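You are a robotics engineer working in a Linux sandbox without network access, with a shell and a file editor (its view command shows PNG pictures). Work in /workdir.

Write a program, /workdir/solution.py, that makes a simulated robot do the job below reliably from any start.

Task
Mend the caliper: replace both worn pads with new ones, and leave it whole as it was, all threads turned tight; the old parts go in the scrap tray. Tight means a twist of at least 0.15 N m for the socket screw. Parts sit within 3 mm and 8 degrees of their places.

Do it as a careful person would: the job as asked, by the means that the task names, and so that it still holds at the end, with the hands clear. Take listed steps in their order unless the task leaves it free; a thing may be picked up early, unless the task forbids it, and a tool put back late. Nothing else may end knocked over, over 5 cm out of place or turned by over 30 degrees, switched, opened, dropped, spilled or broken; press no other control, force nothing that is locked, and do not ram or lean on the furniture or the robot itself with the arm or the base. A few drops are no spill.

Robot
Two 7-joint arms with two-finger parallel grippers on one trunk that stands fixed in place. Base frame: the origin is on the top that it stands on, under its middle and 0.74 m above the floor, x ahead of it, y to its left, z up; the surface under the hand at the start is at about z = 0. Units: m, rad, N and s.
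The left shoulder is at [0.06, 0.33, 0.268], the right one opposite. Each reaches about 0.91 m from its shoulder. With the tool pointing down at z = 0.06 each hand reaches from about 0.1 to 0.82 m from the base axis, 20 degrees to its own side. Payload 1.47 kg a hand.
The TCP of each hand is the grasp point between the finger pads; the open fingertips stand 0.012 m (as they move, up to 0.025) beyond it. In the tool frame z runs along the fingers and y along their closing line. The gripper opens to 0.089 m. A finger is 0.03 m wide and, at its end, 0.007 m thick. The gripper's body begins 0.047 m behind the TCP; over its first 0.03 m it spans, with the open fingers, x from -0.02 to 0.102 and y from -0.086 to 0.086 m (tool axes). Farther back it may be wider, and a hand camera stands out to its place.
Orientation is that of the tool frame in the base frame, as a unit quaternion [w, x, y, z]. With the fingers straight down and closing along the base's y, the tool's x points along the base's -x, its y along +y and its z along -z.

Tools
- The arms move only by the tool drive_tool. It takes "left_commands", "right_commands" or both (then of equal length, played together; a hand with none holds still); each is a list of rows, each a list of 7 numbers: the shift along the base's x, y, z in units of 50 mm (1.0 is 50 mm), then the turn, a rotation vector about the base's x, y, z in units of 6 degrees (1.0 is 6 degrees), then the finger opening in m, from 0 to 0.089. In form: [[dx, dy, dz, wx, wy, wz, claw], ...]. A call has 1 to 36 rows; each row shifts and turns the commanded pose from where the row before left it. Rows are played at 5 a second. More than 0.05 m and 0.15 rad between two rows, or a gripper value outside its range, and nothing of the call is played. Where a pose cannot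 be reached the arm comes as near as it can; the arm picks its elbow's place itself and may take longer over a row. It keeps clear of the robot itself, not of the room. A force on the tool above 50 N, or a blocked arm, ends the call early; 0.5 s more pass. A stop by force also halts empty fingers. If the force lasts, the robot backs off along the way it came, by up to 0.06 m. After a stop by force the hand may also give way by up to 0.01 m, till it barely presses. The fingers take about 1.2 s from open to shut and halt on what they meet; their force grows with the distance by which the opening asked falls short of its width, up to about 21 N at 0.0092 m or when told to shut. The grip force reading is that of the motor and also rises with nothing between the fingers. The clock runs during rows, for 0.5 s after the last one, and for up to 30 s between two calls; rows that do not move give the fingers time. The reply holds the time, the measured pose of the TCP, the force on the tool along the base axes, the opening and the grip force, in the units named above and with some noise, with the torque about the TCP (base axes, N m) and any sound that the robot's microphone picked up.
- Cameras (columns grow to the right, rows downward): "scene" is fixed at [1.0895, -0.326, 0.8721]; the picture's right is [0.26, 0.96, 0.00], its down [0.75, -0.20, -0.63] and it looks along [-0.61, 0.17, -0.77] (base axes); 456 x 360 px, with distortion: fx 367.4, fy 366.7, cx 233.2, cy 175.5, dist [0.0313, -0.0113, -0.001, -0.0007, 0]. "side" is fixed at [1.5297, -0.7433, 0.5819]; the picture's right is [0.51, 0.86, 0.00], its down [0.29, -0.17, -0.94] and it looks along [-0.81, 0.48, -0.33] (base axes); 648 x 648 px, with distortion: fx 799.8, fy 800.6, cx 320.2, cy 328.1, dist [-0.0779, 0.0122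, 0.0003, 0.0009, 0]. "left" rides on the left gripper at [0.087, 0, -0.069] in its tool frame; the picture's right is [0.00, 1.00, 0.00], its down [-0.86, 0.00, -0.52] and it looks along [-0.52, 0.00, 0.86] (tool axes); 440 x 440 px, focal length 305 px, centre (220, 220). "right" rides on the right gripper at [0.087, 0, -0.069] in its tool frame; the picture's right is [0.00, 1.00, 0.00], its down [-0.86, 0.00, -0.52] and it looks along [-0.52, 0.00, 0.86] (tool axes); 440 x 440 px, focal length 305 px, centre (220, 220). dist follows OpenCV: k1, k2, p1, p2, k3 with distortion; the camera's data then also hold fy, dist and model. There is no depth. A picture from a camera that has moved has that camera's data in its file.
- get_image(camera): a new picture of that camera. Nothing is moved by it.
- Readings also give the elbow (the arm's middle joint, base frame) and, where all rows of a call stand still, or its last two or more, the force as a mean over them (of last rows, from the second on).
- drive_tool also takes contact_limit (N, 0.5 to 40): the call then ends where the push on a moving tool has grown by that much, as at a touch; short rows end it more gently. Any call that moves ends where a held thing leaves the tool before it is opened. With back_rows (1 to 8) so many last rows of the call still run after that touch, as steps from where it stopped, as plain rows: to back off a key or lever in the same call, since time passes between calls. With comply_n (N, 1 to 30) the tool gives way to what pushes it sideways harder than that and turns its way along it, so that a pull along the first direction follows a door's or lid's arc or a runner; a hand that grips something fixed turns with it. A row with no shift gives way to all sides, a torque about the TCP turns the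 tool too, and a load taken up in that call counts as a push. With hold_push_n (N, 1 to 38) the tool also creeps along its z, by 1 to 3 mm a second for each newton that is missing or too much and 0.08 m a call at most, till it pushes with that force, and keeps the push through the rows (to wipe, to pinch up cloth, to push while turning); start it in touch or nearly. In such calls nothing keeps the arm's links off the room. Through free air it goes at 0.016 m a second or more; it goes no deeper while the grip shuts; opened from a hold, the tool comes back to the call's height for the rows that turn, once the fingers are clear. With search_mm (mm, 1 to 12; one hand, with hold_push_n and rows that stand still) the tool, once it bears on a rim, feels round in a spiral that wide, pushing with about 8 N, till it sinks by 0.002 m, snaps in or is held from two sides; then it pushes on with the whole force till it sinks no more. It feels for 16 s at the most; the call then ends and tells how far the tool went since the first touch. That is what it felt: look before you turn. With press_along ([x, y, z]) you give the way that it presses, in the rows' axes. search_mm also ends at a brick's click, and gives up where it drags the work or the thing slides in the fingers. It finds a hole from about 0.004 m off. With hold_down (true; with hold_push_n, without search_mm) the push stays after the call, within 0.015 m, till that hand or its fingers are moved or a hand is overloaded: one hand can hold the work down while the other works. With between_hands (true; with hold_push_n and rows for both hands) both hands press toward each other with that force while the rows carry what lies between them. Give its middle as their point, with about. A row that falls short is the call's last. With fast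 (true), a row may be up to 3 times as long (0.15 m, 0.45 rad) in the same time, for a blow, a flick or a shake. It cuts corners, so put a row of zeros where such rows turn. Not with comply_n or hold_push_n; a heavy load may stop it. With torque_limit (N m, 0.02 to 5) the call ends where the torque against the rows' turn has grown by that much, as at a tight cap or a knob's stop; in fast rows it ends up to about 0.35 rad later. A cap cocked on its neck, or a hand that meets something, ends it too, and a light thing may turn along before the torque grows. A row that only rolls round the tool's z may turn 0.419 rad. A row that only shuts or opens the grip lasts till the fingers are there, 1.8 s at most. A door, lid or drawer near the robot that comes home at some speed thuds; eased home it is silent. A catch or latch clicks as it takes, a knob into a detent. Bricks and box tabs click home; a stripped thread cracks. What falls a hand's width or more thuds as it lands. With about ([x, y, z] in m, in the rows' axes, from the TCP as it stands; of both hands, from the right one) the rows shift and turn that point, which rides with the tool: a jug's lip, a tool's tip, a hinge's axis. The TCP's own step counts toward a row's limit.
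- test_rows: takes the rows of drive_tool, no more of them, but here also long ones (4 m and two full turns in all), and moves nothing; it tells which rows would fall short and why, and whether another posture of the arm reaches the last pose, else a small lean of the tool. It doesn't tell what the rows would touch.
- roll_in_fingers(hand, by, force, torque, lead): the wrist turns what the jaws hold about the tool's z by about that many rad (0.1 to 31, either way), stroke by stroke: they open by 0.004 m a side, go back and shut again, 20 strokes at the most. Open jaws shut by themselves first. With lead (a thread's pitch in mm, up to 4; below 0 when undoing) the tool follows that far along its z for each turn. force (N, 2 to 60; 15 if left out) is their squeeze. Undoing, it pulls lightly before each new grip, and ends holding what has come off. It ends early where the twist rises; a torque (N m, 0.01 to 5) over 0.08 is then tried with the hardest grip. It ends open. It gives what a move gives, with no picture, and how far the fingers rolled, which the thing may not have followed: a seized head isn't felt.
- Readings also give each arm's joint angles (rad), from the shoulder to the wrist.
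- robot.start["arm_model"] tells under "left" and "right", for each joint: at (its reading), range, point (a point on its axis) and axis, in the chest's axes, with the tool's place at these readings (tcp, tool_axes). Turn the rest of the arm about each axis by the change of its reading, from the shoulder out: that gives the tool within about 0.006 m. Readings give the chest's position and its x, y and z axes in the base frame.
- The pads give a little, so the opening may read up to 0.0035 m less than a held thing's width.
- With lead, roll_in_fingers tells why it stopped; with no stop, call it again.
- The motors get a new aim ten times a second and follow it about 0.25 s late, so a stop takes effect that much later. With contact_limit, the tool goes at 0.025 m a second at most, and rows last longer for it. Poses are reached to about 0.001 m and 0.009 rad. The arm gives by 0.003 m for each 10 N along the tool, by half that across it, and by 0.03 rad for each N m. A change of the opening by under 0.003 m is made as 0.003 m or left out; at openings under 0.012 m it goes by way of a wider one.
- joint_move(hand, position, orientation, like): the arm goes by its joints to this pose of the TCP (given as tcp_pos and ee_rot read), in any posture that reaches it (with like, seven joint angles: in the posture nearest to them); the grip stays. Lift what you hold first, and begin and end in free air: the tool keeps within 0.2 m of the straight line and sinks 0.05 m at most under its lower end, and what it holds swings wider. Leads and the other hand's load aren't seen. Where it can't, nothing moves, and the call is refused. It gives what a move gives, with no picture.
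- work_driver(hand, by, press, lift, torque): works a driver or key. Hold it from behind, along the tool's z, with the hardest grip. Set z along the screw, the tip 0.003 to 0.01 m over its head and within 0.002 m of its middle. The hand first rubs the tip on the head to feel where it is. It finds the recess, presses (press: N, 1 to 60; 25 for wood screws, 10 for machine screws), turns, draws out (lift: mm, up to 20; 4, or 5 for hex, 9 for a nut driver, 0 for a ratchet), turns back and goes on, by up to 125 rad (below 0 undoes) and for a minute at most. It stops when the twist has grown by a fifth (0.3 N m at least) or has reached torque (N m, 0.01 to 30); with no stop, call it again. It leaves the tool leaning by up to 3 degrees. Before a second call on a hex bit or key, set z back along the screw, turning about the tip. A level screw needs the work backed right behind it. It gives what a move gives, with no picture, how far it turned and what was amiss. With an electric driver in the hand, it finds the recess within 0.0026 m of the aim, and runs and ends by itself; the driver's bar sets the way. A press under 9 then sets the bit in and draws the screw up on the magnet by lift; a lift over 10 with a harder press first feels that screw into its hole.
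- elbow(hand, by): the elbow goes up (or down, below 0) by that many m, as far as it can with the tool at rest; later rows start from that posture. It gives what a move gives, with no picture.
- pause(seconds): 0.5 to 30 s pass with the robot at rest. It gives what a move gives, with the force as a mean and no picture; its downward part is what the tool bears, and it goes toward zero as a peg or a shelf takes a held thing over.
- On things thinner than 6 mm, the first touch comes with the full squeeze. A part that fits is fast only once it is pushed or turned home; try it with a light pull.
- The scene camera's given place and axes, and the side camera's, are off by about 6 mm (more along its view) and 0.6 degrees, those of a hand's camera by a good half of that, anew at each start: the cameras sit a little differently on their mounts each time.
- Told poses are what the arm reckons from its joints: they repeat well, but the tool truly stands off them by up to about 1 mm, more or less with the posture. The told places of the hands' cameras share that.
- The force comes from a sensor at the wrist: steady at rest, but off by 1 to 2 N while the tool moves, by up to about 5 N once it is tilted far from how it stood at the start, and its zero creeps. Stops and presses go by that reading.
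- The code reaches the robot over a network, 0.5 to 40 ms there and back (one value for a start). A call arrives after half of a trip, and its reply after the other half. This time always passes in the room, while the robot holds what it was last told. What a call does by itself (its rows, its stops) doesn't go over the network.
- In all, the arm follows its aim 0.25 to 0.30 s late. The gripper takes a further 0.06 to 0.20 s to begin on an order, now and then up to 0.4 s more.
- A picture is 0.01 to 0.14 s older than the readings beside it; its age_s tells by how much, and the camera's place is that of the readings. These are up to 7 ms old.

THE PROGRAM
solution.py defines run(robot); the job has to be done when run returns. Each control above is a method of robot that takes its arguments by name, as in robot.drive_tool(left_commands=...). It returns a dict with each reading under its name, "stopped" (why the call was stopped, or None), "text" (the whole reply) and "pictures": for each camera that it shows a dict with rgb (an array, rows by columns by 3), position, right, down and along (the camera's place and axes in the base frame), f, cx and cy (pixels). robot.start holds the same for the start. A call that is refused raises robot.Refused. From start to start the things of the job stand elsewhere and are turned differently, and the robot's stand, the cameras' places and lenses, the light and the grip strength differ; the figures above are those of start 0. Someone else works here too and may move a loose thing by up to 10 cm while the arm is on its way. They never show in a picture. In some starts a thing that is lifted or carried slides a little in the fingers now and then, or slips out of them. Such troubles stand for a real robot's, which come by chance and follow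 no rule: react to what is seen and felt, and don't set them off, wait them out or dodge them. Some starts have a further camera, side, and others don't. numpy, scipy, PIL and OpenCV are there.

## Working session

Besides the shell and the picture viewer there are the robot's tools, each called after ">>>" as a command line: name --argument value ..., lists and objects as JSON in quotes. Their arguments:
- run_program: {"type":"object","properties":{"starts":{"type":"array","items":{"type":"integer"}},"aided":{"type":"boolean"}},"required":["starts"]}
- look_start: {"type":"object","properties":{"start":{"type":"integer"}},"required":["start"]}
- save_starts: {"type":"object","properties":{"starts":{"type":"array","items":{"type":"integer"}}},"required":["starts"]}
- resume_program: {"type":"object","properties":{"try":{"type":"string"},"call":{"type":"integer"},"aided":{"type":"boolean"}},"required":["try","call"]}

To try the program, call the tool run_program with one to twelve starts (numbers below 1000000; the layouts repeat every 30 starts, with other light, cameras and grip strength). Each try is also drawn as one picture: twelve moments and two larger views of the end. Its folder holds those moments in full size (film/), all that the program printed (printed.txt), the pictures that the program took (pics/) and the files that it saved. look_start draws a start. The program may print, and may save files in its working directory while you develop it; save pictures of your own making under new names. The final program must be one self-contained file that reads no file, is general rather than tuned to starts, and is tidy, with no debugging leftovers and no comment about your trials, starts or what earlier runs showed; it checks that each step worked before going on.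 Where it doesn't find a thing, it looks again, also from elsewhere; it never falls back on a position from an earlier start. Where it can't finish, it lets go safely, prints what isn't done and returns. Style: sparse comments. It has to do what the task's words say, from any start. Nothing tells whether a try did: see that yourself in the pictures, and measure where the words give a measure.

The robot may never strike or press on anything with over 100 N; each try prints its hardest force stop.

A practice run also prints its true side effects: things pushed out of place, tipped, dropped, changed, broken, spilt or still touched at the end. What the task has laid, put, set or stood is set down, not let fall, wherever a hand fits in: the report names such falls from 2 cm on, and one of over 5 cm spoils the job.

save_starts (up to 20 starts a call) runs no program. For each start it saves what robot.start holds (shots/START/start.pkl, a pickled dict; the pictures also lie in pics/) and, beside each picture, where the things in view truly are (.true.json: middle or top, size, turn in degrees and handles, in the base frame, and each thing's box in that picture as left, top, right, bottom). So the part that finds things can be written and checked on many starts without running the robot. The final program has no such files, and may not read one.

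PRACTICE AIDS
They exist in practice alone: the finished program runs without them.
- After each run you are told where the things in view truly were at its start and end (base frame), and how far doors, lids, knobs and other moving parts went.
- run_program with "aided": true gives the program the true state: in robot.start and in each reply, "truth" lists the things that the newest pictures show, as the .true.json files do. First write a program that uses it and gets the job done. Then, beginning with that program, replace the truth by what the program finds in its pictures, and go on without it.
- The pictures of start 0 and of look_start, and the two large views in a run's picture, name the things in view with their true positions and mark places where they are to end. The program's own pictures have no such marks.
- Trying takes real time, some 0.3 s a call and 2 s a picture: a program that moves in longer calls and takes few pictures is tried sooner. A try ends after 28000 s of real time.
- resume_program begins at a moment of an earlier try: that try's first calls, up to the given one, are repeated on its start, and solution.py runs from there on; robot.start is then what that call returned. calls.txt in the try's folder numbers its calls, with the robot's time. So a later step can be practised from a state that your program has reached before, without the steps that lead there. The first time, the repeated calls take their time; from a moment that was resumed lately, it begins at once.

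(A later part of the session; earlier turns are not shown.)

>>> run_program --starts '[61,62,73,81,82,88,74,89,65,68,80,76]' --aided true

```text
start 61: the program ran to its end; ended at 129 s after 59 calls; force stops 0; side effects: none; picture: runs/019_start61/film.png
truly, at the start (base frame, m): new brake pad middle [0.142, -0.235, 0.04], turned -45.0 degrees; pad spring middle [0.266, -0.441, 0.099], turned -45.0 degrees; new brake pad middle [0.176, -0.2, 0.04], turned -45.0 degrees; pad spring middle [0.3, -0.407, 0.099], turned -45.0 degrees; retaining bar middle [0.283, -0.424, 0.119], turned -45.0 degrees; socket screw middle [0.242, -0.465, 0.114], turned -45.0 degrees; socket screw middle [0.324, -0.383, 0.114], turned -45.0 degrees; worn pad middle [0.267, -0.44, 0.072], turned -45.0 degrees; worn pad middle [0.299, -0.408, 0.072], turned 135.0 degrees; scrap tray top [0.639, -0.56, 0.004], turned -58.0 degrees; hex key middle [0.183, -0.07, 0.054], turned 65.0 degrees; leaflet middle [0.455, -0.269, 0.133], turned -44.0 degrees; key holder middle [0.215, -0.085, 0.018], turned -25.0 degrees; pad holder middle [0.158, -0.219, 0.013], turned -45.0 degrees
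truly, at the end (base frame, m): new brake pad middle [0.141, -0.235, 0.04], turned -45.0 degrees; pad spring middle [0.266, -0.441, 0.099], turned -45.0 degrees; new brake pad middle [0.176, -0.2, 0.04], turned -45.0 degrees; pad spring middle [0.3, -0.407, 0.099], turned -45.0 degrees; retaining bar middle [0.283, -0.424, 0.119], turned -45.0 degrees; socket screw middle [0.242, -0.465, 0.114], turned -45.0 degrees; socket screw middle [0.324, -0.383, 0.114], turned -45.0 degrees; worn pad middle [0.267, -0.44, 0.072], turned -45.0 degrees; worn pad middle [0.299, -0.408, 0.072], turned 135.0 degrees; scrap tray top [0.639, -0.56, 0.004], turned -58.0 degrees; pad holder middle [0.157, -0.219, 0.013], turned -45.0 degrees; hex key middle [0.184, -0.071, 0.054], turned 66.0 degrees; key holder middle [0.216, -0.085, 0.018], turned -25.0 degrees; brake caliper middle [0.283, -0.424, 0.072], turned -45.0 degrees; leaflet middle [0.455, -0.269, 0.133], turned -44.0 degrees
0.5661  0.    ] 33.0
[16 58s] EST holder [ 0.222 -0.083  0.   ] -24.0
[16 58s] EST rack [ 0.163 -0.22   0.   ] 135.0
[16 58s] take key 0.018 [ 0.  0. -1.] [ 0.19   -0.0688  0.006 ]
[19 65s] locate holder 0.9279 [-6.4 -2.1  0.2  0.2 -1.  -9.7]
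[19 65s] inspect key 0.9474 [ 0.6 -0.2  0.  -2.4 -7.1  1.6]
[21 66s] locate holder 0.8119 [ 0.   0.3  0.1  0.6 -0.5 -0.8]
[21 66s] inspect key 0.7685 [  1.1  -0.4   0.1  -3.9 -11.6  -0.8]
[23 71s] gripped 0.0181 [ 0.6  0.  -0.2  2.   1.2  3.8]
[28 79s]      TRUE hex key [0.301, -0.407, 0.198] -163.0 [0.07, 0.018, 0.095]
[28 79s]      TRUE key holder [0.216, -0.085, 0.018] -25.0 [0.132, 0.05, 0.036]
[28 79s] gauge key 0.7143 [-0.8  0.7  0.2  8.7  6.1  0.7] 0.0181
[31 85s]      TRUE hex key [0.183, -0.07, 0.095] 65.0 [0.07, 0.018, 0.095]
[31 85s] gauge wide 0.5119 0.7294 [ 0.3  0.3 -6.8  3.8 -4.4 -2.4]
[31 85s] gauge key 0.7294 [-0.4  0.2 -6.8  2.4  5.3 -2.4] 0.0181
[31 85s] SLID
[31 85s] locate holder 0.8411 [ 0.9 -0.7  0.1 -0.3  0.8 -0. ]
[33 92s]   <drive_tool> stopped in row 22 (right hand): TOUCH
[33 92s] lowered key -0.0 stopped in row 22 (right hand): TOUCHu [-0.2 -0.3  0.6] [ 0.2  0.2 -0.  -0.4 -0.2  2.3]
[34 92s]      TRUE hex key [0.184, -0.071, 0.054] 66.0 [0.07, 0.018, 0.095]
[34 92s] locate holder 0.8421 [-0.   0.2 -0.3 -0.5  1.5 -0.1]
[36 95s] take new pad 1 0.03 [ 0.    0.5  -0.87] [ 0.3005 -0.4082  0.038 ]
[39 98s] locate rack 0.8453 [   -4.9     0.4    -0.3     1.8     2.9 -3140.6]
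[39 98s] take new pad 1 0.03 [-0.   -0.5  -0.87] [ 0.2661 -0.4426  0.0381]
[41 100s] locate rack 0.8521 [-0.   0.4  0.1 -0.2  0.5  0.8]
[41 100s] inspect new pad 1 0.8846 [ 0.4  0.4 -0.1  8.4 -8.1 -0.3]
[43 102s] locate rack 0.7048 [ 0.4  0.3  0.4  2.3 -1.9  0. ]
[43 102s] inspect new pad 1 0.6905 [-0.2 -0.2  0.1 -3.9  6.6 -4. ]
[45 106s] gripped 0.03 [-0.1  0.6 -0.4  0.8 -2.8  2.8]
[51 115s]      TRUE new brake pad [0.27, -0.438, 0.172] -45.0 [0.104, 0.016, 0.068]
[51 115s] gauge new pad 1 0.7009 [  0.7   0.2  -0.3   2.6 -19.1   0.4] 0.03
[55 120s]      TRUE new brake pad [0.142, -0.235, 0.081] -45.0 [0.104, 0.016, 0.068]
[55 120s] gauge wide 0.6729 0.7037 [ -0.9  -0.9   0.5 -23.9  18.4   1.1]
[55 120s] gauge new pad 1 0.6729 [  1.    0.1   0.4   3.3 -20.1  -0.5] 0.03
[55 120s] locate rack 0.6975 [-0.5 -0.2 -0.1 -0.6  0.4  0.1]
[57 126s]   <drive_tool> stopped in row 20 (right hand): TOUCH
[57 126s] lowered new pad 1 0.0002 stopped in row 20 (right hand): TOUCHu [-0.2 -0.4 -3.3] [-0.1  0.2  0.2  3.5  0.5  1.3]
EXPERIMENT OK

start 62: the program did not end by itself; ended at 15 s after 8 calls; force stops 0; side effects: none; picture: runs/019_start62/film.png
truly, at the start (base frame, m): new brake pad middle [0.408, 0.648, 0.04], turned -164.0 degrees; pad spring middle [0.266, 0.441, 0.099], turned -135.0 degrees; new brake pad middle [0.421, 0.601, 0.04], turned -164.0 degrees; pad spring middle [0.3, 0.407, 0.099], turned -135.0 degrees; retaining bar middle [0.283, 0.424, 0.119], turned -135.0 degrees; socket screw middle [0.242, 0.465, 0.114], turned -135.0 degrees; socket screw middle [0.324, 0.383, 0.114], turned -135.0 degrees; worn pad middle [0.267, 0.44, 0.072], turned -135.0 degrees; worn pad middle [0.299, 0.408, 0.072], turned 45.0 degrees;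 scrap tray top [0.152, 0.072, 0.004], turned -144.0 degrees; leaflet middle [0.529, 0.097, 0.133], turned -141.0 degrees; scrap tray middle [0.152, 0.072, 0.015], turned -144.0 degrees; brake caliper middle [0.283, 0.424, 0.072], turned -135.0 degrees
truly, at the end (base frame, m): new brake pad middle [0.408, 0.648, 0.04], turned -164.0 degrees; pad spring middle [0.266, 0.441, 0.099], turned -135.0 degrees; new brake pad middle [0.421, 0.601, 0.04], turned -164.0 degrees; pad spring middle [0.3, 0.407, 0.099], turned -135.0 degrees; retaining bar middle [0.283, 0.424, 0.119], turned -135.0 degrees; socket screw middle [0.242, 0.465, 0.114], turned -135.0 degrees; socket screw middle [0.324, 0.383, 0.114], turned -135.0 degrees; worn pad middle [0.267, 0.44, 0.072], turned -135.0 degrees; worn pad middle [0.299, 0.408, 0.072], turned 45.0 degrees; scrap tray top [0.152, 0.072, 0.004], turned -144.0 degrees; brake caliper middle [0.283, 0.424, 0.072], turned -135.0 degrees; hex key middle [0.513, 0.487, 0.054], turned -37.0 degrees
[6 15s]      TRUE new brake pad [0.408, 0.648, 0.04] -164.0 [0.104, 0.016, 0.068]
[6 15s]      TRUE pad spring [0.266, 0.441, 0.099] -135.0 [0.08, 0.013, 0.018]
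[6 15s]      TRUE new brake pad [0.421, 0.601, 0.04] -164.0 [0.104, 0.016, 0.068]
[6 15s]      TRUE pad spring [0.3, 0.407, 0.099] -135.0 [0.08, 0.013, 0.018]
[6 15s]      TRUE retaining bar [0.283, 0.424, 0.119] -135.0 [0.024, 0.142, 0.02]
[6 15s]      TRUE socket screw [0.242, 0.465, 0.114] -135.0 [0.013, 0.013, 0.028]
[6 15s]      TRUE socket screw [0.324, 0.383, 0.114] -135.0 [0.013, 0.013, 0.028]
[6 15s]      TRUE worn pad [0.267, 0.44, 0.072] -135.0 [0.104, 0.01, 0.068]
[6 15s]      TRUE worn pad [0.299, 0.408, 0.072] 45.0 [0.104, 0.01, 0.068]
[6 15s]      TRUE brake caliper [0.283, 0.424, 0.072] -135.0 [0.164, 0.152, 0.084]
[6 15s]      TRUE hex key [0.513, 0.487, 0.054] -37.0 [0.07, 0.018, 0.095]

start 73: the program did not end by itself; ended at 26 s after 8 calls; force stops 0; side effects: none; picture: runs/019_start73/film.png
truly, at the start (base frame, m): new brake pad middle [0.462, 0.578, 0.04], turned -105.0 degrees; pad spring middle [0.266, 0.441, 0.099], turned -135.0 degrees; new brake pad middle [0.51, 0.566, 0.04], turned -105.0 degrees; pad spring middle [0.3, 0.407, 0.099], turned -135.0 degrees; retaining bar middle [0.283, 0.424, 0.119], turned -135.0 degrees; socket screw middle [0.242, 0.465, 0.114], turned -135.0 degrees; socket screw middle [0.324, 0.383, 0.114], turned -135.0 degrees; worn pad middle [0.267, 0.44, 0.072], turned -135.0 degrees; worn pad middle [0.299, 0.408, 0.072], turned 45.0 degrees; scrap tray top [0.156, 0.123, 0.004], turned -143.0 degrees; brake caliper middle [0.283, 0.424, 0.072], turned -135.0 degrees; pad holder middle [0.484, 0.573, 0.013], turned -105.0 degrees; hex key middle [0.651, 0.561, 0.054], turned -43.0 degrees; scrap tray middle [0.156, 0.123, 0.015], turned -143.0 degrees; leaflet middle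 [0.59, 0.193, 0.133], turned -127.0 degrees; key holder middle [0.627, 0.536, 0.018], turned -133.0 degrees
truly, at the end (base frame, m): new brake pad middle [0.462, 0.578, 0.04], turned -105.0 degrees; pad spring middle [0.266, 0.441, 0.099], turned -135.0 degrees; new brake pad middle [0.51, 0.566, 0.04], turned -105.0 degrees; pad spring middle [0.3, 0.407, 0.099], turned -135.0 degrees; retaining bar middle [0.283, 0.424, 0.119], turned -135.0 degrees; socket screw middle [0.242, 0.465, 0.114], turned -135.0 degrees; socket screw middle [0.324, 0.383, 0.114], turned -135.0 degrees; worn pad middle [0.267, 0.44, 0.072], turned -135.0 degrees; worn pad middle [0.299, 0.408, 0.072], turned 45.0 degrees; scrap tray top [0.156, 0.123, 0.004], turned -143.0 degrees; brake caliper middle [0.283, 0.424, 0.072], turned -135.0 degrees
[6 25s]      TRUE new brake pad [0.462, 0.578, 0.04] -105.0 [0.104, 0.016, 0.068]
[6 25s]      TRUE pad spring [0.266, 0.441, 0.099] -135.0 [0.08, 0.013, 0.018]
[6 25s]      TRUE new brake pad [0.51, 0.566, 0.04] -105.0 [0.104, 0.016, 0.068]
[6 25s]      TRUE pad spring [0.3, 0.407, 0.099] -135.0 [0.08, 0.013, 0.018]
[6 25s]      TRUE retaining bar [0.283, 0.424, 0.119] -135.0 [0.024, 0.142, 0.02]
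[6 25s]      TRUE socket screw [0.242, 0.465, 0.114] -135.0 [0.013, 0.013, 0.028]
[6 25s]      TRUE socket screw [0.324, 0.383, 0.114] -135.0 [0.013, 0.013, 0.028]
[6 25s]      TRUE worn pad [0.267, 0.44, 0.072] -135.0 [0.104, 0.01, 0.068]
[6 25s]      TRUE worn pad [0.299, 0.408, 0.072] 45.0 [0.104, 0.01, 0.068]
[6 25s]      TRUE brake caliper [0.283, 0.424, 0.072] -135.0 [0.164, 0.152, 0.084]

start 81: the program did not end by itself; ended at 27 s after 8 calls; force stops 0; side effects: none; picture: runs/019_start81/film.png
truly, at the start (base frame, m): new brake pad middle [0.473, 0.677, 0.04], turned -137.0 degrees; pad spring middle [0.266, 0.441, 0.099], turned -135.0 degrees; new brake pad middle [0.506, 0.641, 0.04], turned -137.0 degrees; pad spring middle [0.3, 0.407, 0.099], turned -135.0 degrees; retaining bar middle [0.283, 0.424, 0.119], turned -135.0 degrees; socket screw middle [0.242, 0.465, 0.114], turned -135.0 degrees; socket screw middle [0.324, 0.383, 0.114], turned -135.0 degrees; worn pad middle [0.267, 0.44, 0.072], turned -135.0 degrees; worn pad middle [0.299, 0.408, 0.072], turned 45.0 degrees; scrap tray top [0.146, 0.1, 0.004], turned -143.0 degrees; brake caliper middle [0.283, 0.424, 0.072], turned -135.0 degrees; leaflet middle [0.594, 0.187, 0.133], turned -131.0 degrees; scrap tray middle [0.146, 0.1, 0.015], turned -143.0 degrees; hex key middle [0.561, 0.562, 0.054], turned -15.0 degrees
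truly, at the end (base frame, m): new brake pad middle [0.473, 0.677, 0.04], turned -137.0 degrees; pad spring middle [0.266, 0.441, 0.099], turned -135.0 degrees; new brake pad middle [0.506, 0.641, 0.04], turned -137.0 degrees; pad spring middle [0.3, 0.407, 0.099], turned -135.0 degrees; retaining bar middle [0.283, 0.424, 0.119], turned -135.0 degrees; socket screw middle [0.242, 0.465, 0.114], turned -135.0 degrees; socket screw middle [0.324, 0.383, 0.114], turned -135.0 degrees; worn pad middle [0.267, 0.44, 0.072], turned -135.0 degrees; worn pad middle [0.299, 0.408, 0.072], turned 45.0 degrees; scrap tray top [0.146, 0.1, 0.004], turned -143.0 degrees; brake caliper middle [0.283, 0.424, 0.072], turned -135.0 degrees
[6 25s]      TRUE new brake pad [0.473, 0.677, 0.04] -137.0 [0.104, 0.016, 0.068]
[6 25s]      TRUE pad spring [0.266, 0.441, 0.099] -135.0 [0.08, 0.013, 0.018]
[6 25s]      TRUE new brake pad [0.506, 0.641, 0.04] -137.0 [0.104, 0.016, 0.068]
[6 25s]      TRUE pad spring [0.3, 0.407, 0.099] -135.0 [0.08, 0.013, 0.018]
[6 25s]      TRUE retaining bar [0.283, 0.424, 0.119] -135.0 [0.024, 0.142, 0.02]
[6 25s]      TRUE socket screw [0.242, 0.465, 0.114] -135.0 [0.013, 0.013, 0.028]
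[6 25s]      TRUE socket screw [0.324, 0.383, 0.114] -135.0 [0.013, 0.013, 0.028]
[6 25s]      TRUE worn pad [0.267, 0.44, 0.072] -135.0 [0.104, 0.01, 0.068]
[6 25s]      TRUE worn pad [0.299, 0.408, 0.072] 45.0 [0.104, 0.01, 0.068]
[6 25s]      TRUE brake caliper [0.283, 0.424, 0.072] -135.0 [0.164, 0.152, 0.084]

start 82: the program ran to its end; ended at 104 s after 52 calls; force stops 0; side effects: none; picture: runs/019_start82/film.png
truly, at the start (base frame, m): new brake pad middle [0.063, -0.182, 0.04], turned -38.0 degrees; pad spring middle [0.266, -0.441, 0.099], turned -45.0 degrees; new brake pad middle [0.093, -0.143, 0.04], turned -38.0 degrees; pad spring middle [0.3, -0.407, 0.099], turned -45.0 degrees; retaining bar middle [0.283, -0.424, 0.119], turned -45.0 degrees; socket screw middle [0.242, -0.465, 0.114], turned -45.0 degrees; socket screw middle [0.324, -0.383, 0.114], turned -45.0 degrees; worn pad middle [0.267, -0.44, 0.072], turned -45.0 degrees; worn pad middle [0.299, -0.408, 0.072], turned 135.0 degrees; scrap tray top [0.59, -0.604, 0.004], turned -11.0 degrees; leaflet middle [0.531, -0.115, 0.133], turned -35.0 degrees; hex key middle [0.138, -0.045, 0.054], turned 74.0 degrees; key holder middle [0.171, -0.054, 0.018], turned -16.0 degrees
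truly, at the end (base frame, m): new brake pad middle [0.217, -0.267, 0.008], turned -143.0 degrees; pad spring middle [0.266, -0.441, 0.099], turned -45.0 degrees; new brake pad middle [0.093, -0.143, 0.04], turned -38.0 degrees; pad spring middle [0.3, -0.407, 0.099], turned -45.0 degrees; retaining bar middle [0.283, -0.424, 0.119], turned -45.0 degrees; socket screw middle [0.242, -0.465, 0.114], turned -45.0 degrees; socket screw middle [0.324, -0.383, 0.114], turned -45.0 degrees; worn pad middle [0.267, -0.44, 0.072], turned -45.0 degrees; worn pad middle [0.299, -0.408, 0.072], turned 135.0 degrees; scrap tray top [0.59, -0.604, 0.004], turned -11.0 degrees; brake caliper middle [0.283, -0.424, 0.072], turned -45.0 degrees; pad holder middle [0.077, -0.164, 0.013], turned -38.0 degrees; hex key middle [0.138, -0.045, 0.054], turned 74.0 degrees; key holder middle [0.171, -0.054, 0.018], turned -16.0 degrees; leaflet middle [0.531, -0.115, 0.133], turned -35.0 degrees
[ 0.2829 -0.4245 -0.    ] 134.9469
[16 50s] EST leaflet [ 0.522  -0.1107  0.    ] -36.0
[16 50s] EST tray [ 0.5806 -0.6094  0.    ] 78.0
[16 50s] EST holder [ 0.176 -0.06   0.   ] -15.0
[16 50s] EST rack [ 0.077 -0.169  0.   ] 138.0
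[16 50s] take key 0.018 [ 0.  0. -1.] [ 0.1422 -0.0509  0.006 ]
[19 56s] locate holder 0.9327 [ -4.5   5.1   0.2   1.1  -1.5 -10.8]
[19 56s] inspect key 0.9298 [ 0.7 -0.2  0.5 -3.6 -6.8 -0.3]
[21 58s] locate holder 0.8594 [ 0.2  0.1 -0.4 -0.3 -2.1 -0.2]
[21 58s] inspect key 0.7963 [-0.5  0.6 -0.1  6.1  5.2 -2.1]
[25 65s] gripped 0.018 [ 0.4  0.2 -0.1 -1.7  1.3  3. ]
[29 72s]      TRUE hex key [0.302, -0.406, 0.198] -162.0 [0.07, 0.018, 0.095]
[29 72s] gauge key 0.8356 [-0.1 -0.2 -0.3 -0.9  1.5  1.5] 0.018
[31 76s]      TRUE hex key [0.138, -0.045, 0.102] 74.0 [0.07, 0.018, 0.095]
[31 76s] gauge key 0.8933 [-0.6 -0.1  0.6 -0.4  7.9 -1. ] 0.018
[31 76s] locate holder 0.886 [-0.1 -0.1  0.1  0.7 -0.3  0.5]
[33 82s]   <drive_tool> stopped in row 22 (right hand): TOUCH
[33 82s] lowered key 0.0002 stopped in row 22 (right hand): TOUCHu [-0.1 -0.5  0.9] [ 0.5 -0.   0.2  0.2 -3.7 -1.6]
[34 82s] locate holder 0.8485 [-0.1  0.1 -0.1 -1.   0.7  1.4]
[36 86s] take new pad 1 0.03 [ 0.    0.5  -0.87] [ 0.2999 -0.4076  0.0377]
[39 88s] locate rack 0.9366 [   -0.4     3.9    -0.2     3.2     2.3 -3072.2]
[39 88s] take new pad 1 0.03 [-0.   -0.34 -0.94] [ 0.2656 -0.442   0.0378]
[41 90s] locate rack 0.9211 [-0.1  0.5  0.2  2.7 -2.6  0.9]
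[41 90s] inspect new pad 1 0.938 [ 0.2  0.2  0.2 -0.3 -0.2  0.1]
[43 92s] locate rack 0.8045 [-0.1  0.2  0.1  0.5 -0.5  0.4]
[43 92s] inspect new pad 1 0.8333 [ 0.1  0.1  0.  -0.7 -0.2 -0.8]
[45 97s] gripped 0.03 [ 0.4 -0.3 -0.7  0.8  0.3  2.5]
[48 102s]   <joint_move> heard: thud | stopped (right hand): the held thing left the tool; the commanded pose is now the measured one
Traceback (most recent call last):
  File "solution.py", line 1481, in run
    job.travel(raised(place @ inv(job.hold), 0.1)); job.gauge(arm.view())
    ~~~~~~~~~~^^^^^^^^^^^^^^^^^^^^^^^^^^^^^^^^^^^^
  File "solution.py", line 765, in travel
    self.check_move()
    ~~~~~~~~~~~~~~~^^
  File "solution.py", line 777, in check_move
    self.check_hold()
    ~~~~~~~~~~~~~~~^^
  File "solution.py", line 774, in check_hold
    raise Trouble(f'the {self.held.name} has slipped out of the fingers')
<run_path>.Trouble: the new pad 1 has slipped out of the fingers

[50 103s]      TRUE new brake pad [0.217, -0.267, 0.008] -143.0 [0.104, 0.016, 0.068]

start 88: the program did not end by itself; ended at 15 s after 8 calls; force stops 0; side effects: none; picture: runs/019_start88/film.png
truly, at the start (base frame, m): new brake pad middle [0.44, 0.617, 0.04], turned -146.0 degrees; pad spring middle [0.266, 0.441, 0.099], turned -135.0 degrees; new brake pad middle [0.467, 0.576, 0.04], turned -146.0 degrees; pad spring middle [0.3, 0.407, 0.099], turned -135.0 degrees; retaining bar middle [0.283, 0.424, 0.119], turned -135.0 degrees; socket screw middle [0.242, 0.465, 0.114], turned -135.0 degrees; socket screw middle [0.324, 0.383, 0.114], turned -135.0 degrees; worn pad middle [0.267, 0.44, 0.072], turned -135.0 degrees; worn pad middle [0.299, 0.408, 0.072], turned 45.0 degrees; scrap tray top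 [0.133, 0.141, 0.004], turned -170.0 degrees; leaflet middle [0.514, 0.123, 0.133], turned -146.0 degrees; brake caliper middle [0.283, 0.424, 0.072], turned -135.0 degrees; scrap tray middle [0.133, 0.141, 0.015], turned -170.0 degrees; pad holder middle [0.453, 0.598, 0.013], turned -146.0 degrees; hex key middle [0.655, 0.571, 0.054], turned -73.0 degrees; key holder middle [0.622, 0.561, 0.018], turned -163.0 degrees
truly, at the end (base frame, m): new brake pad middle [0.44, 0.617, 0.04], turned -146.0 degrees; pad spring middle [0.266, 0.441, 0.099], turned -135.0 degrees; new brake pad middle [0.467, 0.576, 0.04], turned -146.0 degrees; pad spring middle [0.3, 0.407, 0.099], turned -135.0 degrees; retaining bar middle [0.283, 0.424, 0.119], turned -135.0 degrees; socket screw middle [0.242, 0.465, 0.114], turned -135.0 degrees; socket screw middle [0.324, 0.383, 0.114], turned -135.0 degrees; worn pad middle [0.267, 0.44, 0.072], turned -135.0 degrees; worn pad middle [0.299, 0.408, 0.072], turned 45.0 degrees; scrap tray top [0.133, 0.141, 0.004], turned -170.0 degrees; brake caliper middle [0.283, 0.424, 0.072], turned -135.0 degrees
[6 15s]      TRUE new brake pad [0.44, 0.617, 0.04] -146.0 [0.104, 0.016, 0.068]
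[6 15s]      TRUE pad spring [0.266, 0.441, 0.099] -135.0 [0.08, 0.013, 0.018]
[6 15s]      TRUE new brake pad [0.467, 0.576, 0.04] -146.0 [0.104, 0.016, 0.068]
[6 15s]      TRUE pad spring [0.3, 0.407, 0.099] -135.0 [0.08, 0.013, 0.018]
[6 15s]      TRUE retaining bar [0.283, 0.424, 0.119] -135.0 [0.024, 0.142, 0.02]
[6 15s]      TRUE socket screw [0.242, 0.465, 0.114] -135.0 [0.013, 0.013, 0.028]
[6 15s]      TRUE socket screw [0.324, 0.383, 0.114] -135.0 [0.013, 0.013, 0.028]
[6 15s]      TRUE worn pad [0.267, 0.44, 0.072] -135.0 [0.104, 0.01, 0.068]
[6 15s]      TRUE worn pad [0.299, 0.408, 0.072] 45.0 [0.104, 0.01, 0.068]
[6 15s]      TRUE brake caliper [0.283, 0.424, 0.072] -135.0 [0.164, 0.152, 0.084]

start 74: the simulator could not run this start; take another

start 89: the program did not end by itself; ended at 14 s after 8 calls; force stops 0; side effects: none; picture: runs/019_start89/film.png
truly, at the start (base frame, m): new brake pad middle [0.7, -0.548, 0.04], turned 53.0 degrees; pad spring middle [0.724, -0.2, 0.099], turned 90.0 degrees; new brake pad middle [0.661, -0.519, 0.04], turned 53.0 degrees; pad spring middle [0.676, -0.2, 0.099], turned 90.0 degrees; retaining bar middle [0.7, -0.2, 0.119], turned 90.0 degrees; socket screw middle [0.758, -0.2, 0.114], turned 90.0 degrees; socket screw middle [0.642, -0.2, 0.114], turned 90.0 degrees; worn pad middle [0.722, -0.2, 0.072], turned 90.0 degrees; worn pad middle [0.678, -0.2, 0.072], turned -90.0 degrees; scrap tray top [0.675, 0.083, 0.004], turned 96.0 degrees; leaflet middle [0.424, -0.192, 0.133], turned 86.0 degrees; hex key middle [0.47, -0.541, 0.054], turned 177.0 degrees; key holder middle [0.472, -0.506, 0.018], turned 87.0 degrees; scrap tray middle [0.675, 0.083, 0.015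], turned 96.0 degrees; brake caliper middle [0.7, -0.2, 0.072], turned 90.0 degrees
truly, at the end (base frame, m): new brake pad middle [0.7, -0.548, 0.04], turned 53.0 degrees; pad spring middle [0.724, -0.2, 0.099], turned 90.0 degrees; new brake pad middle [0.661, -0.519, 0.04], turned 53.0 degrees; pad spring middle [0.676, -0.2, 0.099], turned 90.0 degrees; retaining bar middle [0.7, -0.2, 0.119], turned 90.0 degrees; socket screw middle [0.758, -0.2, 0.114], turned 90.0 degrees; socket screw middle [0.642, -0.2, 0.114], turned 90.0 degrees; worn pad middle [0.722, -0.2, 0.072], turned 90.0 degrees; worn pad middle [0.678, -0.2, 0.072], turned -90.0 degrees; scrap tray top [0.675, 0.083, 0.004], turned 96.0 degrees; brake caliper middle [0.7, -0.2, 0.072], turned 90.0 degrees; leaflet middle [0.424, -0.192, 0.133], turned 86.0 degrees
[6 14s]      TRUE new brake pad [0.7, -0.548, 0.04] 53.0 [0.104, 0.016, 0.068]
[6 14s]      TRUE pad spring [0.724, -0.2, 0.099] 90.0 [0.08, 0.013, 0.018]
[6 14s]      TRUE new brake pad [0.661, -0.519, 0.04] 53.0 [0.104, 0.016, 0.068]
[6 14s]      TRUE pad spring [0.676, -0.2, 0.099] 90.0 [0.08, 0.013, 0.018]
[6 14s]      TRUE retaining bar [0.7, -0.2, 0.119] 90.0 [0.024, 0.142, 0.02]
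[6 14s]      TRUE socket screw [0.758, -0.2, 0.114] 90.0 [0.013, 0.013, 0.028]
[6 14s]      TRUE socket screw [0.642, -0.2, 0.114] 90.0 [0.013, 0.013, 0.028]
[6 14s]      TRUE worn pad [0.722, -0.2, 0.072] 90.0 [0.104, 0.01, 0.068]
[6 14s]      TRUE worn pad [0.678, -0.2, 0.072] -90.0 [0.104, 0.01, 0.068]
[6 14s]      TRUE brake caliper [0.7, -0.2, 0.072] 90.0 [0.164, 0.152, 0.084]
[6 14s]      TRUE leaflet [0.424, -0.192, 0.133] 86.0 [0.42, 0.193, 0.265]

start 65: the program ran to its end; ended at 126 s after 59 calls; force stops 0; side effects: none; picture: runs/019_start65/film.png
truly, at the start (base frame, m): new brake pad middle [0.722, -0.304, 0.04], turned 147.0 degrees; pad spring middle [0.583, -0.124, 0.099], turned 135.0 degrees; new brake pad middle [0.695, -0.345, 0.04], turned 147.0 degrees; pad spring middle [0.549, -0.158, 0.099], turned 135.0 degrees; retaining bar middle [0.566, -0.141, 0.119], turned 135.0 degrees; socket screw middle [0.607, -0.1, 0.114], turned 135.0 degrees; socket screw middle [0.525, -0.182, 0.114], turned 135.0 degrees; worn pad middle [0.581, -0.126, 0.072], turned 135.0 degrees; worn pad middle [0.55, -0.157, 0.072], turned -45.0 degrees; scrap tray top [0.25, 0.082, 0.004], turned 106.0 degrees; brake caliper middle [0.566, -0.141, 0.072], turned 135.0 degrees; scrap tray middle [0.25, 0.082, 0.015], turned 106.0 degrees; leaflet middle [0.387, -0.485, 0.133], turned 146.0 degrees
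truly, at the end (base frame, m): new brake pad middle [0.721, -0.305, 0.039], turned 147.0 degrees; pad spring middle [0.583, -0.124, 0.099], turned 135.0 degrees; new brake pad middle [0.695, -0.346, 0.04], turned 147.0 degrees; pad spring middle [0.549, -0.158, 0.099], turned 135.0 degrees; retaining bar middle [0.566, -0.141, 0.119], turned 135.0 degrees; socket screw middle [0.607, -0.1, 0.114], turned 135.0 degrees; socket screw middle [0.525, -0.182, 0.114], turned 135.0 degrees; worn pad middle [0.581, -0.126, 0.072], turned 135.0 degrees; worn pad middle [0.55, -0.157, 0.072], turned -45.0 degrees; scrap tray top [0.25, 0.082, 0.004], turned 106.0 degrees; pad holder middle [0.709, -0.323, 0.013], turned 147.0 degrees; hex key middle [0.753, -0.516, 0.054], turned -128.0 degrees; key holder middle [0.727, -0.493, 0.018], turned 142.0 degrees; brake caliper middle [0.566, -0.141, 0.072], turned 135.0 degrees; leaflet middle [0.387, -0.485, 0.133], turned 146.0 degrees
7 -0.1427 -0.    ] 134.9437
[15 49s] EST leaflet [ 0.3827 -0.488   0.    ] 147.0
[15 49s] EST tray [0.2377 0.0803 0.    ] 18.0
[15 49s] EST holder [ 0.723 -0.492  0.   ] 141.0
[15 49s] EST rack [ 0.713 -0.32   0.   ] -33.0
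[15 49s] take key 0.018 [-0.34  0.   -0.94] [ 0.7502 -0.514   0.006 ]
[18 59s] locate holder 0.8155 [ 2.9 -3.6 -0.3 -0.3  2.   8.5]
[18 59s] inspect key 0.8374 [ 0.1  0.   0.  -0.5 -0.  -1.2]
[20 61s] locate holder 0.8549 [-0.   0.   0.3 -0.8 -0.9  1.3]
[20 61s] inspect key 0.886 [ 0.5 -0.4  0.2 -5.2 -5.3  1.5]
[22 65s] gripped 0.018 [ 0.2 -0.1 -0.1 -0.7  1.3 -3.3]
[27 75s]      TRUE hex key [0.584, -0.123, 0.198] 83.0 [0.07, 0.018, 0.095]
[27 75s] gauge key 0.8448 [-0.7  0.   0.4 -0.2  5.7  2.6] 0.018
[30 82s]      TRUE hex key [0.754, -0.515, 0.103] -128.0 [0.07, 0.018, 0.095]
[30 82s] gauge key 0.7931 [ 0.  -0.1  0.1  0.3  0.8  1.3] 0.018
[30 82s] locate holder 0.8488 [-0.4 -0.1  0.   0.4 -0.6 -0.3]
[33 90s]   <drive_tool> stopped in row 23 (right hand): TOUCH
[33 90s] lowered key 0.0 stopped in row 23 (right hand): TOUCHu [ 0.1 -0.1  0.2] [ 0.3 -0.2  0.  -3.   1.6 -0.5]
[34 90s]      TRUE hex key [0.754, -0.516, 0.054] -128.0 [0.07, 0.018, 0.095]
[34 90s] locate holder 0.7931 [ 0.3  0.2 -0.2 -0.9  0.3 -1.4]
[36 93s] take new pad 1 0.03 [ 0.  0. -1.] [ 0.5483 -0.1595  0.0379]
[39 96s]      TRUE hex key [0.753, -0.516, 0.054] -128.0 [0.07, 0.018, 0.095]
[39 96s] locate rack 0.9399 [  -4.3   -5.1   -0.7    0.8    2.2 3140.3]
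[39 96s] take new pad 1 0.03 [ 0.  0. -1.] [ 0.5827 -0.1251  0.0379]
[41 98s] locate rack 0.9264 [ 0.3 -0.3  0.1 -0.1 -0.5 -0.6]
[41 98s] inspect new pad 1 0.8889 [ 0.1  0.3  0.1  4.9 -2.4  0.9]
[43 100s] locate rack 0.8894 [-0.1  0.1  0.2  0.1  0.3 -0.9]
[43 100s] inspect new pad 1 0.8713 [-0.2 -0.3  0.1 -5.3  3.5  0.5]
[46 106s] gripped 0.03 [-0.2 -0.3  0.7  3.6 -0.5 -0.8]
[51 112s]      TRUE new brake pad [0.578, -0.128, 0.173] 135.0 [0.104, 0.016, 0.068]
[51 112s]      TRUE new brake pad [0.695, -0.346, 0.04] 147.0 [0.104, 0.016, 0.068]
[51 112s] gauge new pad 1 0.7283 [ 0.6 -0.   0.2 -0.5 -8.1 -0.5] 0.03
[55 116s]      TRUE new brake pad [0.721, -0.305, 0.082] 147.0 [0.104, 0.016, 0.068]
[55 116s] gauge new pad 1 0.75 [ 0.2 -0.   0.5 -0.4 -3.2  0.5] 0.03
[55 116s] locate rack 0.8519 [ 0.  -0.4  0.1 -0.9  0.3  0.4]
[57 123s]   <drive_tool> stopped in row 21 (right hand): TOUCH
[57 123s] lowered new pad 1 0.0002 stopped in row 21 (right hand): TOUCHu [ 0.4  0.1 -1.6] [ 0.   0.2  0.2 -2.3 -0.3 -1.7]
EXPERIMENT OK

start 68: the program ran to its end; ended at 89 s after 37 calls; force stops 0; side effects: none; picture: runs/019_start68/film.png
truly, at the start (base frame, m): new brake pad middle [0.806, -0.334, 0.04], turned 167.0 degrees; pad spring middle [0.583, -0.124, 0.099], turned 135.0 degrees; new brake pad middle [0.795, -0.382, 0.04], turned 167.0 degrees; pad spring middle [0.549, -0.158, 0.099], turned 135.0 degrees; retaining bar middle [0.566, -0.141, 0.119], turned 135.0 degrees; socket screw middle [0.607, -0.1, 0.114], turned 135.0 degrees; socket screw middle [0.525, -0.182, 0.114], turned 135.0 degrees; worn pad middle [0.582, -0.125, 0.072], turned 135.0 degrees; worn pad middle [0.55, -0.157, 0.072], turned -45.0 degrees; scrap tray top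 [0.344, -0.03, 0.004], turned 170.0 degrees; leaflet middle [0.393, -0.462, 0.133], turned 141.0 degrees; hex key middle [0.637, -0.441, 0.054], turned -123.0 degrees; key holder middle [0.608, -0.422, 0.018], turned 147.0 degrees; brake caliper middle [0.566, -0.141, 0.072], turned 135.0 degrees; scrap tray middle [0.344, -0.03, 0.015], turned 170.0 degrees; pad holder middle [0.801, -0.356, 0.013], turned 167.0 degrees
truly, at the end (base frame, m): new brake pad middle [0.806, -0.334, 0.04], turned 167.0 degrees; pad spring middle [0.583, -0.124, 0.099], turned 135.0 degrees; new brake pad middle [0.795, -0.382, 0.04], turned 167.0 degrees; pad spring middle [0.549, -0.158, 0.099], turned 135.0 degrees; retaining bar middle [0.566, -0.141, 0.119], turned 135.0 degrees; socket screw middle [0.607, -0.1, 0.114], turned 135.0 degrees; socket screw middle [0.525, -0.182, 0.114], turned 135.0 degrees; worn pad middle [0.582, -0.125, 0.072], turned 135.0 degrees; worn pad middle [0.55, -0.157, 0.072], turned -45.0 degrees; scrap tray top [0.344, -0.03, 0.004], turned 170.0 degrees; hex key middle [0.637, -0.442, 0.054], turned -123.0 degrees; key holder middle [0.608, -0.422, 0.018], turned 147.0 degrees; pad holder middle [0.801, -0.356, 0.013], turned 167.0 degrees; leaflet middle [0.393, -0.462, 0.133], turned 141.0 degrees; brake caliper middle [0.566, -0.141, 0.072], turned 135.0 degrees
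 0.099] 135.0 [0.08, 0.013, 0.018]
[5 9s]      TRUE retaining bar [0.566, -0.141, 0.119] 135.0 [0.024, 0.142, 0.02]
[5 9s]      TRUE socket screw [0.607, -0.1, 0.114] 135.0 [0.013, 0.013, 0.028]
[5 9s]      TRUE socket screw [0.525, -0.182, 0.114] 135.0 [0.013, 0.013, 0.028]
[5 9s]      TRUE worn pad [0.582, -0.125, 0.072] 135.0 [0.104, 0.01, 0.068]
[5 9s]      TRUE worn pad [0.55, -0.157, 0.072] -45.0 [0.104, 0.01, 0.068]
[5 9s]      TRUE brake caliper [0.566, -0.141, 0.072] 135.0 [0.164, 0.152, 0.084]
[9 42s]      TRUE hex key [0.637, -0.441, 0.054] -123.0 [0.07, 0.018, 0.095]
[9 42s]      TRUE key holder [0.608, -0.422, 0.018] 147.0 [0.132, 0.05, 0.036]
[9 42s]      TRUE scrap tray [0.344, -0.03, 0.015] 170.0 [0.17, 0.17, 0.03]
[9 42s]      TRUE pad holder [0.801, -0.356, 0.013] 167.0 [0.132, 0.096, 0.026]
[9 42s]      TRUE leaflet [0.393, -0.462, 0.133] 141.0 [0.42, 0.193, 0.265]
[15 50s] STATE 0
[15 50s] EST caliper [ 0.5657 -0.1418  0.    ] 135.1232
[15 50s] EST leaflet [ 0.3873 -0.466   0.    ] 141.0
[15 50s] EST tray [ 0.35 -0.03  0.  ] 78.0
[15 50s] EST holder [ 0.604 -0.426  0.   ] 150.0
[15 50s] EST rack [ 0.801 -0.361  0.   ] 165.0
[15 50s] take key 0.018 [ 0.  0. -1.] [ 0.6343 -0.4435  0.006 ]
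[18 56s] locate holder 0.8664 [  3.    3.8   0.2   0.7   0.7 -47. ]
[18 56s] inspect key 0.8455 [-0.1 -0.   0.3 -1.1  1.9  0.9]
[20 58s] locate holder 0.8557 [-0.1  0.2 -0.4  1.1  1.4 -0.6]
[20 58s] inspect key 0.8241 [  1.1   0.2  -0.1   1.9 -11.2   1.3]
[22 62s] gripped 0.0179 [ 0.2  0.5  0.5 -1.7  0.8 -0.3]
[26 71s]      TRUE hex key [0.584, -0.123, 0.198] 52.0 [0.07, 0.018, 0.095]
[26 71s] gauge key 0.8158 [ 0.8  0.1 -0.3  1.9 -7.8  0.1] 0.0179
[28 76s]      TRUE hex key [0.637, -0.441, 0.102] -123.0 [0.07, 0.018, 0.095]
[28 76s] gauge key 0.9189 [-1.1  0.1  0.   2.1  7.9  3.1] 0.0179
[28 76s] locate holder 0.8509 [ 0.  -0.3  0.  -0.6 -0.   0. ]
[30 83s]   <drive_tool> stopped in row 23 (right hand): TOUCH
[30 83s] lowered key 0.0002 stopped in row 23 (right hand): TOUCHu [0.1 0.4 0.6] [-0.2 -0.6  0.2 -0.7  2.  -0.8]
[31 83s] locate holder 0.7879 [-0.1  0.   0.2 -1.3  0.5 -3.8]
Traceback (most recent call last):
  File "solution.py", line 1480, in run
    place = job.take(pad, lambda: [(0, caliper.pose @ seat) for seat in PAD_SEATS])
  File "solution.py", line 1004, in take
    raise Trouble(f'no grip suits the {part.name}')
<run_path>.Trouble: no grip suits the new pad 1

[35 88s]      TRUE hex key [0.637, -0.442, 0.054] -123.0 [0.07, 0.018, 0.095]

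start 80: the program did not end by itself; ended at 15 s after 7 calls; force stops 0; side effects: none; picture: runs/019_start80/film.png
truly, at the start (base frame, m): new brake pad middle [0.455, -0.083, 0.04], turned 47.0 degrees; pad spring middle [0.583, 0.125, 0.099], turned 45.0 degrees; new brake pad middle [0.419, -0.05, 0.04], turned 47.0 degrees; pad spring middle [0.549, 0.159, 0.099], turned 45.0 degrees; retaining bar middle [0.566, 0.142, 0.119], turned 45.0 degrees; socket screw middle [0.607, 0.101, 0.114], turned 45.0 degrees; socket screw middle [0.525, 0.183, 0.114], turned 45.0 degrees; worn pad middle [0.581, 0.126, 0.072], turned 45.0 degrees; worn pad middle [0.55, 0.157, 0.072], turned -135.0 degrees; scrap tray top [0.733, 0.486, 0.004], turned 55.0 degrees; leaflet middle [0.34, 0.467, 0.133], turned 38.0 degrees; hex key middle [0.275, 0.038, 0.054], turned 109.0 degrees; pad holder middle [0.439, -0.068, 0.013], turned 47.0 degrees; brake caliper middle [0.566, 0.142, 0.072], turned 45.0 degrees; key holder middle [0.308, 0.05, 0.018], turned 19.0 degrees
truly, at the end (base frame, m): new brake pad middle [0.455, -0.083, 0.04], turned 47.0 degrees; pad spring middle [0.583, 0.125, 0.099], turned 45.0 degrees; new brake pad middle [0.419, -0.05, 0.04], turned 47.0 degrees; pad spring middle [0.549, 0.159, 0.099], turned 45.0 degrees; retaining bar middle [0.566, 0.142, 0.119], turned 45.0 degrees; socket screw middle [0.607, 0.101, 0.114], turned 45.0 degrees; socket screw middle [0.525, 0.183, 0.114], turned 45.0 degrees; worn pad middle [0.581, 0.126, 0.072], turned 45.0 degrees; worn pad middle [0.55, 0.157, 0.072], turned -135.0 degrees; scrap tray top [0.733, 0.486, 0.004], turned 55.0 degrees; brake caliper middle [0.566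, 0.142, 0.072], turned 45.0 degrees
[5 15s]      TRUE new brake pad [0.455, -0.083, 0.04] 47.0 [0.104, 0.016, 0.068]
[5 15s]      TRUE pad spring [0.583, 0.125, 0.099] 45.0 [0.08, 0.013, 0.018]
[5 15s]      TRUE new brake pad [0.419, -0.05, 0.04] 47.0 [0.104, 0.016, 0.068]
[5 15s]      TRUE pad spring [0.549, 0.159, 0.099] 45.0 [0.08, 0.013, 0.018]
[5 15s]      TRUE retaining bar [0.566, 0.142, 0.119] 45.0 [0.024, 0.142, 0.02]
[5 15s]      TRUE socket screw [0.607, 0.101, 0.114] 45.0 [0.013, 0.013, 0.028]
[5 15s]      TRUE socket screw [0.525, 0.183, 0.114] 45.0 [0.013, 0.013, 0.028]
[5 15s]      TRUE worn pad [0.581, 0.126, 0.072] 45.0 [0.104, 0.01, 0.068]
[5 15s]      TRUE worn pad [0.55, 0.157, 0.072] -135.0 [0.104, 0.01, 0.068]
[5 15s]      TRUE brake caliper [0.566, 0.142, 0.072] 45.0 [0.164, 0.152, 0.084]

start 76: the program did not end by itself; ended at 14 s after 8 calls; force stops 0; side effects: none; picture: runs/019_start76/film.png
truly, at the start (base frame, m): new brake pad middle [0.275, -0.014, 0.04], turned 42.0 degrees; pad spring middle [0.512, 0.195, 0.099], turned 45.0 degrees; new brake pad middle [0.242, 0.022, 0.04], turned 42.0 degrees; pad spring middle [0.478, 0.229, 0.099], turned 45.0 degrees; retaining bar middle [0.495, 0.212, 0.119], turned 45.0 degrees; socket screw middle [0.536, 0.171, 0.114], turned 45.0 degrees; socket screw middle [0.454, 0.253, 0.114], turned 45.0 degrees; worn pad middle [0.511, 0.196, 0.072], turned 45.0 degrees; worn pad middle [0.479, 0.228, 0.072], turned -135.0 degrees; scrap tray top [0.635, 0.504, 0.004], turned 79.0 degrees; brake caliper middle [0.495, 0.212, 0.072], turned 45.0 degrees; pad holder middle [0.26, 0.003, 0.013], turned 42.0 degrees; hex key middle [0.186, 0.172, 0.054], turned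 171.0 degrees; leaflet middle [0.305, 0.529, 0.133], turned 40.0 degrees; key holder middle [0.191, 0.207, 0.018], turned 81.0 degrees
truly, at the end (base frame, m): new brake pad middle [0.275, -0.014, 0.04], turned 42.0 degrees; pad spring middle [0.512, 0.195, 0.099], turned 45.0 degrees; new brake pad middle [0.242, 0.022, 0.04], turned 42.0 degrees; pad spring middle [0.478, 0.229, 0.099], turned 45.0 degrees; retaining bar middle [0.495, 0.212, 0.119], turned 45.0 degrees; socket screw middle [0.536, 0.171, 0.114], turned 45.0 degrees; socket screw middle [0.454, 0.253, 0.114], turned 45.0 degrees; worn pad middle [0.511, 0.196, 0.072], turned 45.0 degrees; worn pad middle [0.479, 0.228, 0.072], turned -135.0 degrees; scrap tray top [0.635, 0.504, 0.004], turned 79.0 degrees; brake caliper middle [0.495, 0.212, 0.072], turned 45.0 degrees
[6 14s]      TRUE new brake pad [0.275, -0.014, 0.04] 42.0 [0.104, 0.016, 0.068]
[6 14s]      TRUE pad spring [0.512, 0.195, 0.099] 45.0 [0.08, 0.013, 0.018]
[6 14s]      TRUE new brake pad [0.242, 0.022, 0.04] 42.0 [0.104, 0.016, 0.068]
[6 14s]      TRUE pad spring [0.478, 0.229, 0.099] 45.0 [0.08, 0.013, 0.018]
[6 14s]      TRUE retaining bar [0.495, 0.212, 0.119] 45.0 [0.024, 0.142, 0.02]
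[6 14s]      TRUE socket screw [0.536, 0.171, 0.114] 45.0 [0.013, 0.013, 0.028]
[6 14s]      TRUE socket screw [0.454, 0.253, 0.114] 45.0 [0.013, 0.013, 0.028]
[6 14s]      TRUE worn pad [0.511, 0.196, 0.072] 45.0 [0.104, 0.01, 0.068]
[6 14s]      TRUE worn pad [0.479, 0.228, 0.072] -135.0 [0.104, 0.01, 0.068]
[6 14s]      TRUE brake caliper [0.495, 0.212, 0.072] 45.0 [0.164, 0.152, 0.084]
```

```bash
cd /workdir; ls runs/019_start62 runs/019_start62/pics; cat runs/019_start62/calls.txt; ls -la --time-style=full-iso runs/019_start62/pics runs/019_start62 runs/019_start73/pics runs/019_start68/pics | cut -c30-120 | head -70; for s in 61 82 65 68; do sed -n 4,10p runs/019_start$s/calls.txt | tr '\n' ';'; echo; done; nproc; free -m
```

```text
runs/019_start62:
calls.txt
film
film.png
pics
printed.txt
solution.py

runs/019_start62/pics:
000_left.json
000_left.png
000_right.json
000_right.png
000_scene.json
000_scene.png
000_side.json
000_side.png
007_left.json
007_left.png
008_scene.json
008_scene.png
009_side.json
009_side.png
1 1.5 s drive_tool
2 2.9 s drive_tool
3 10.5 s joint_move
4 12.8 s joint_move
5 15.0 s joint_move
6 15.0 s get_image
7 15.0 s get_image
8 15.0 s get_image


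096 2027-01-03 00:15:46.105491052 +0000 .
096 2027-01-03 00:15:40.641490790 +0000 ..
155 1970-01-01 00:00:00.000000000 +0000 calls.txt
096 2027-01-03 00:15:45.985491046 +0000 film
445 1970-01-01 00:00:00.000000000 +0000 film.png
096 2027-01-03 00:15:40.777490797 +0000 pics
875 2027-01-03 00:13:36.513484856 +0000 printed.txt
909 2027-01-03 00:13:14.838003504 +0000 solution.py



96 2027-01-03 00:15:40.777490797 +0000 .
96 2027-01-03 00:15:46.105491052 +0000 ..
96 1970-01-01 00:00:00.000000000 +0000 000_left.json
73 1970-01-01 00:00:00.000000000 +0000 000_left.png
97 1970-01-01 00:00:00.000000000 +0000 000_right.json
29 1970-01-01 00:00:00.000000000 +0000 000_right.png
76 1970-01-01 00:00:00.000000000 +0000 000_scene.json
60 1970-01-01 00:00:00.000000000 +0000 000_scene.png
75 1970-01-01 00:00:00.000000000 +0000 000_side.json
05 1970-01-01 00:00:00.000000000 +0000 000_side.png
03 1970-01-01 00:00:00.000000000 +0000 007_left.json
72 1970-01-01 00:00:00.000000000 +0000 007_left.png
76 1970-01-01 00:00:00.000000000 +0000 008_scene.json
98 1970-01-01 00:00:00.000000000 +0000 008_scene.png
75 1970-01-01 00:00:00.000000000 +0000 009_side.json
01 1970-01-01 00:00:00.000000000 +0000 009_side.png



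96 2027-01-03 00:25:08.129517920 +0000 .
96 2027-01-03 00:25:13.749518189 +0000 ..
93 1970-01-01 00:00:00.000000000 +0000 000_left.json
94 1970-01-01 00:00:00.000000000 +0000 000_left.png
98 1970-01-01 00:00:00.000000000 +0000 000_right.json
81 1970-01-01 00:00:00.000000000 +0000 000_right.png
75 1970-01-01 00:00:00.000000000 +0000 000_scene.json
78 1970-01-01 00:00:00.000000000 +0000 000_scene.png
76 1970-01-01 00:00:00.000000000 +0000 000_side.json
47 1970-01-01 00:00:00.000000000 +0000 000_side.png
01 1970-01-01 00:00:00.000000000 +0000 006_right.json
05 1970-01-01 00:00:00.000000000 +0000 006_right.png
75 1970-01-01 00:00:00.000000000 +0000 007_scene.json
65 1970-01-01 00:00:00.000000000 +0000 007_scene.png
77 1970-01-01 00:00:00.000000000 +0000 008_side.json
20 1970-01-01 00:00:00.000000000 +0000 008_side.png
98 1970-01-01 00:00:00.000000000 +0000 011_right.json
33 1970-01-01 00:00:00.000000000 +0000 011_right.png
01 1970-01-01 00:00:00.000000000 +0000 013_right.json
59 1970-01-01 00:00:00.000000000 +0000 013_right.png
04 1970-01-01 00:00:00.000000000 +0000 016_right.json
52 1970-01-01 00:00:00.000000000 +0000 016_right.png
00 1970-01-01 00:00:00.000000000 +0000 018_right.json
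38 1970-01-01 00:00:00.000000000 +0000 018_right.png
03 1970-01-01 00:00:00.000000000 +0000 022_right.json
93 1970-01-01 00:00:00.000000000 +0000 022_right.png
03 1970-01-01 00:00:00.000000000 +0000 024_right.json
12 1970-01-01 00:00:00.000000000 +0000 024_right.png
98 1970-01-01 00:00:00.000000000 +0000 032_right.json
75 1970-01-01 00:00:00.000000000 +0000 032_right.png
00 1970-01-01 00:00:00.000000000 +0000 035_right.json
45 1970-01-01 00:00:00.000000000 +0000 035_right.png
04 1970-01-01 00:00:00.000000000 +0000 039_right.json
30 1970-01-01 00:00:00.000000000 +0000 039_right.png
03 1970-01-01 00:00:00.000000000 +0000 044_right.json
06 1970-01-01 00:00:00.000000000 +0000 044_right.png
75 1970-01-01 00:00:00.000000000 +0000 045_scene.json
63 1970-01-01 00:00:00.000000000 +0000 045_scene.png
4 14.8 s joint_move;5 17.6 s joint_move;6 17.8 s get_image;7 18.1 s get_image;8 18.5 s get_image;9 50.6 s joint_move;10 50.8 s get_image;
4 6.5 s joint_move;5 9.2 s joint_move;6 9.4 s get_image;7 9.7 s get_image;8 10.0 s get_image;9 42.0 s joint_move;10 42.3 s get_image;
4 8.7 s joint_move;5 8.9 s get_image;6 9.2 s get_image;7 9.5 s get_image;8 41.3 s joint_move;9 41.6 s get_image;10 44.0 s drive_tool;
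4 9.0 s joint_move;5 9.2 s get_image;6 9.7 s get_image;7 10.1 s get_image;8 41.7 s joint_move;9 42.0 s get_image;10 44.4 s drive_tool;
2
               total        used        free      shared  buff/cache   available
Mem:            3984         336        3628          13         237        3647
Swap:              0           0           0
```

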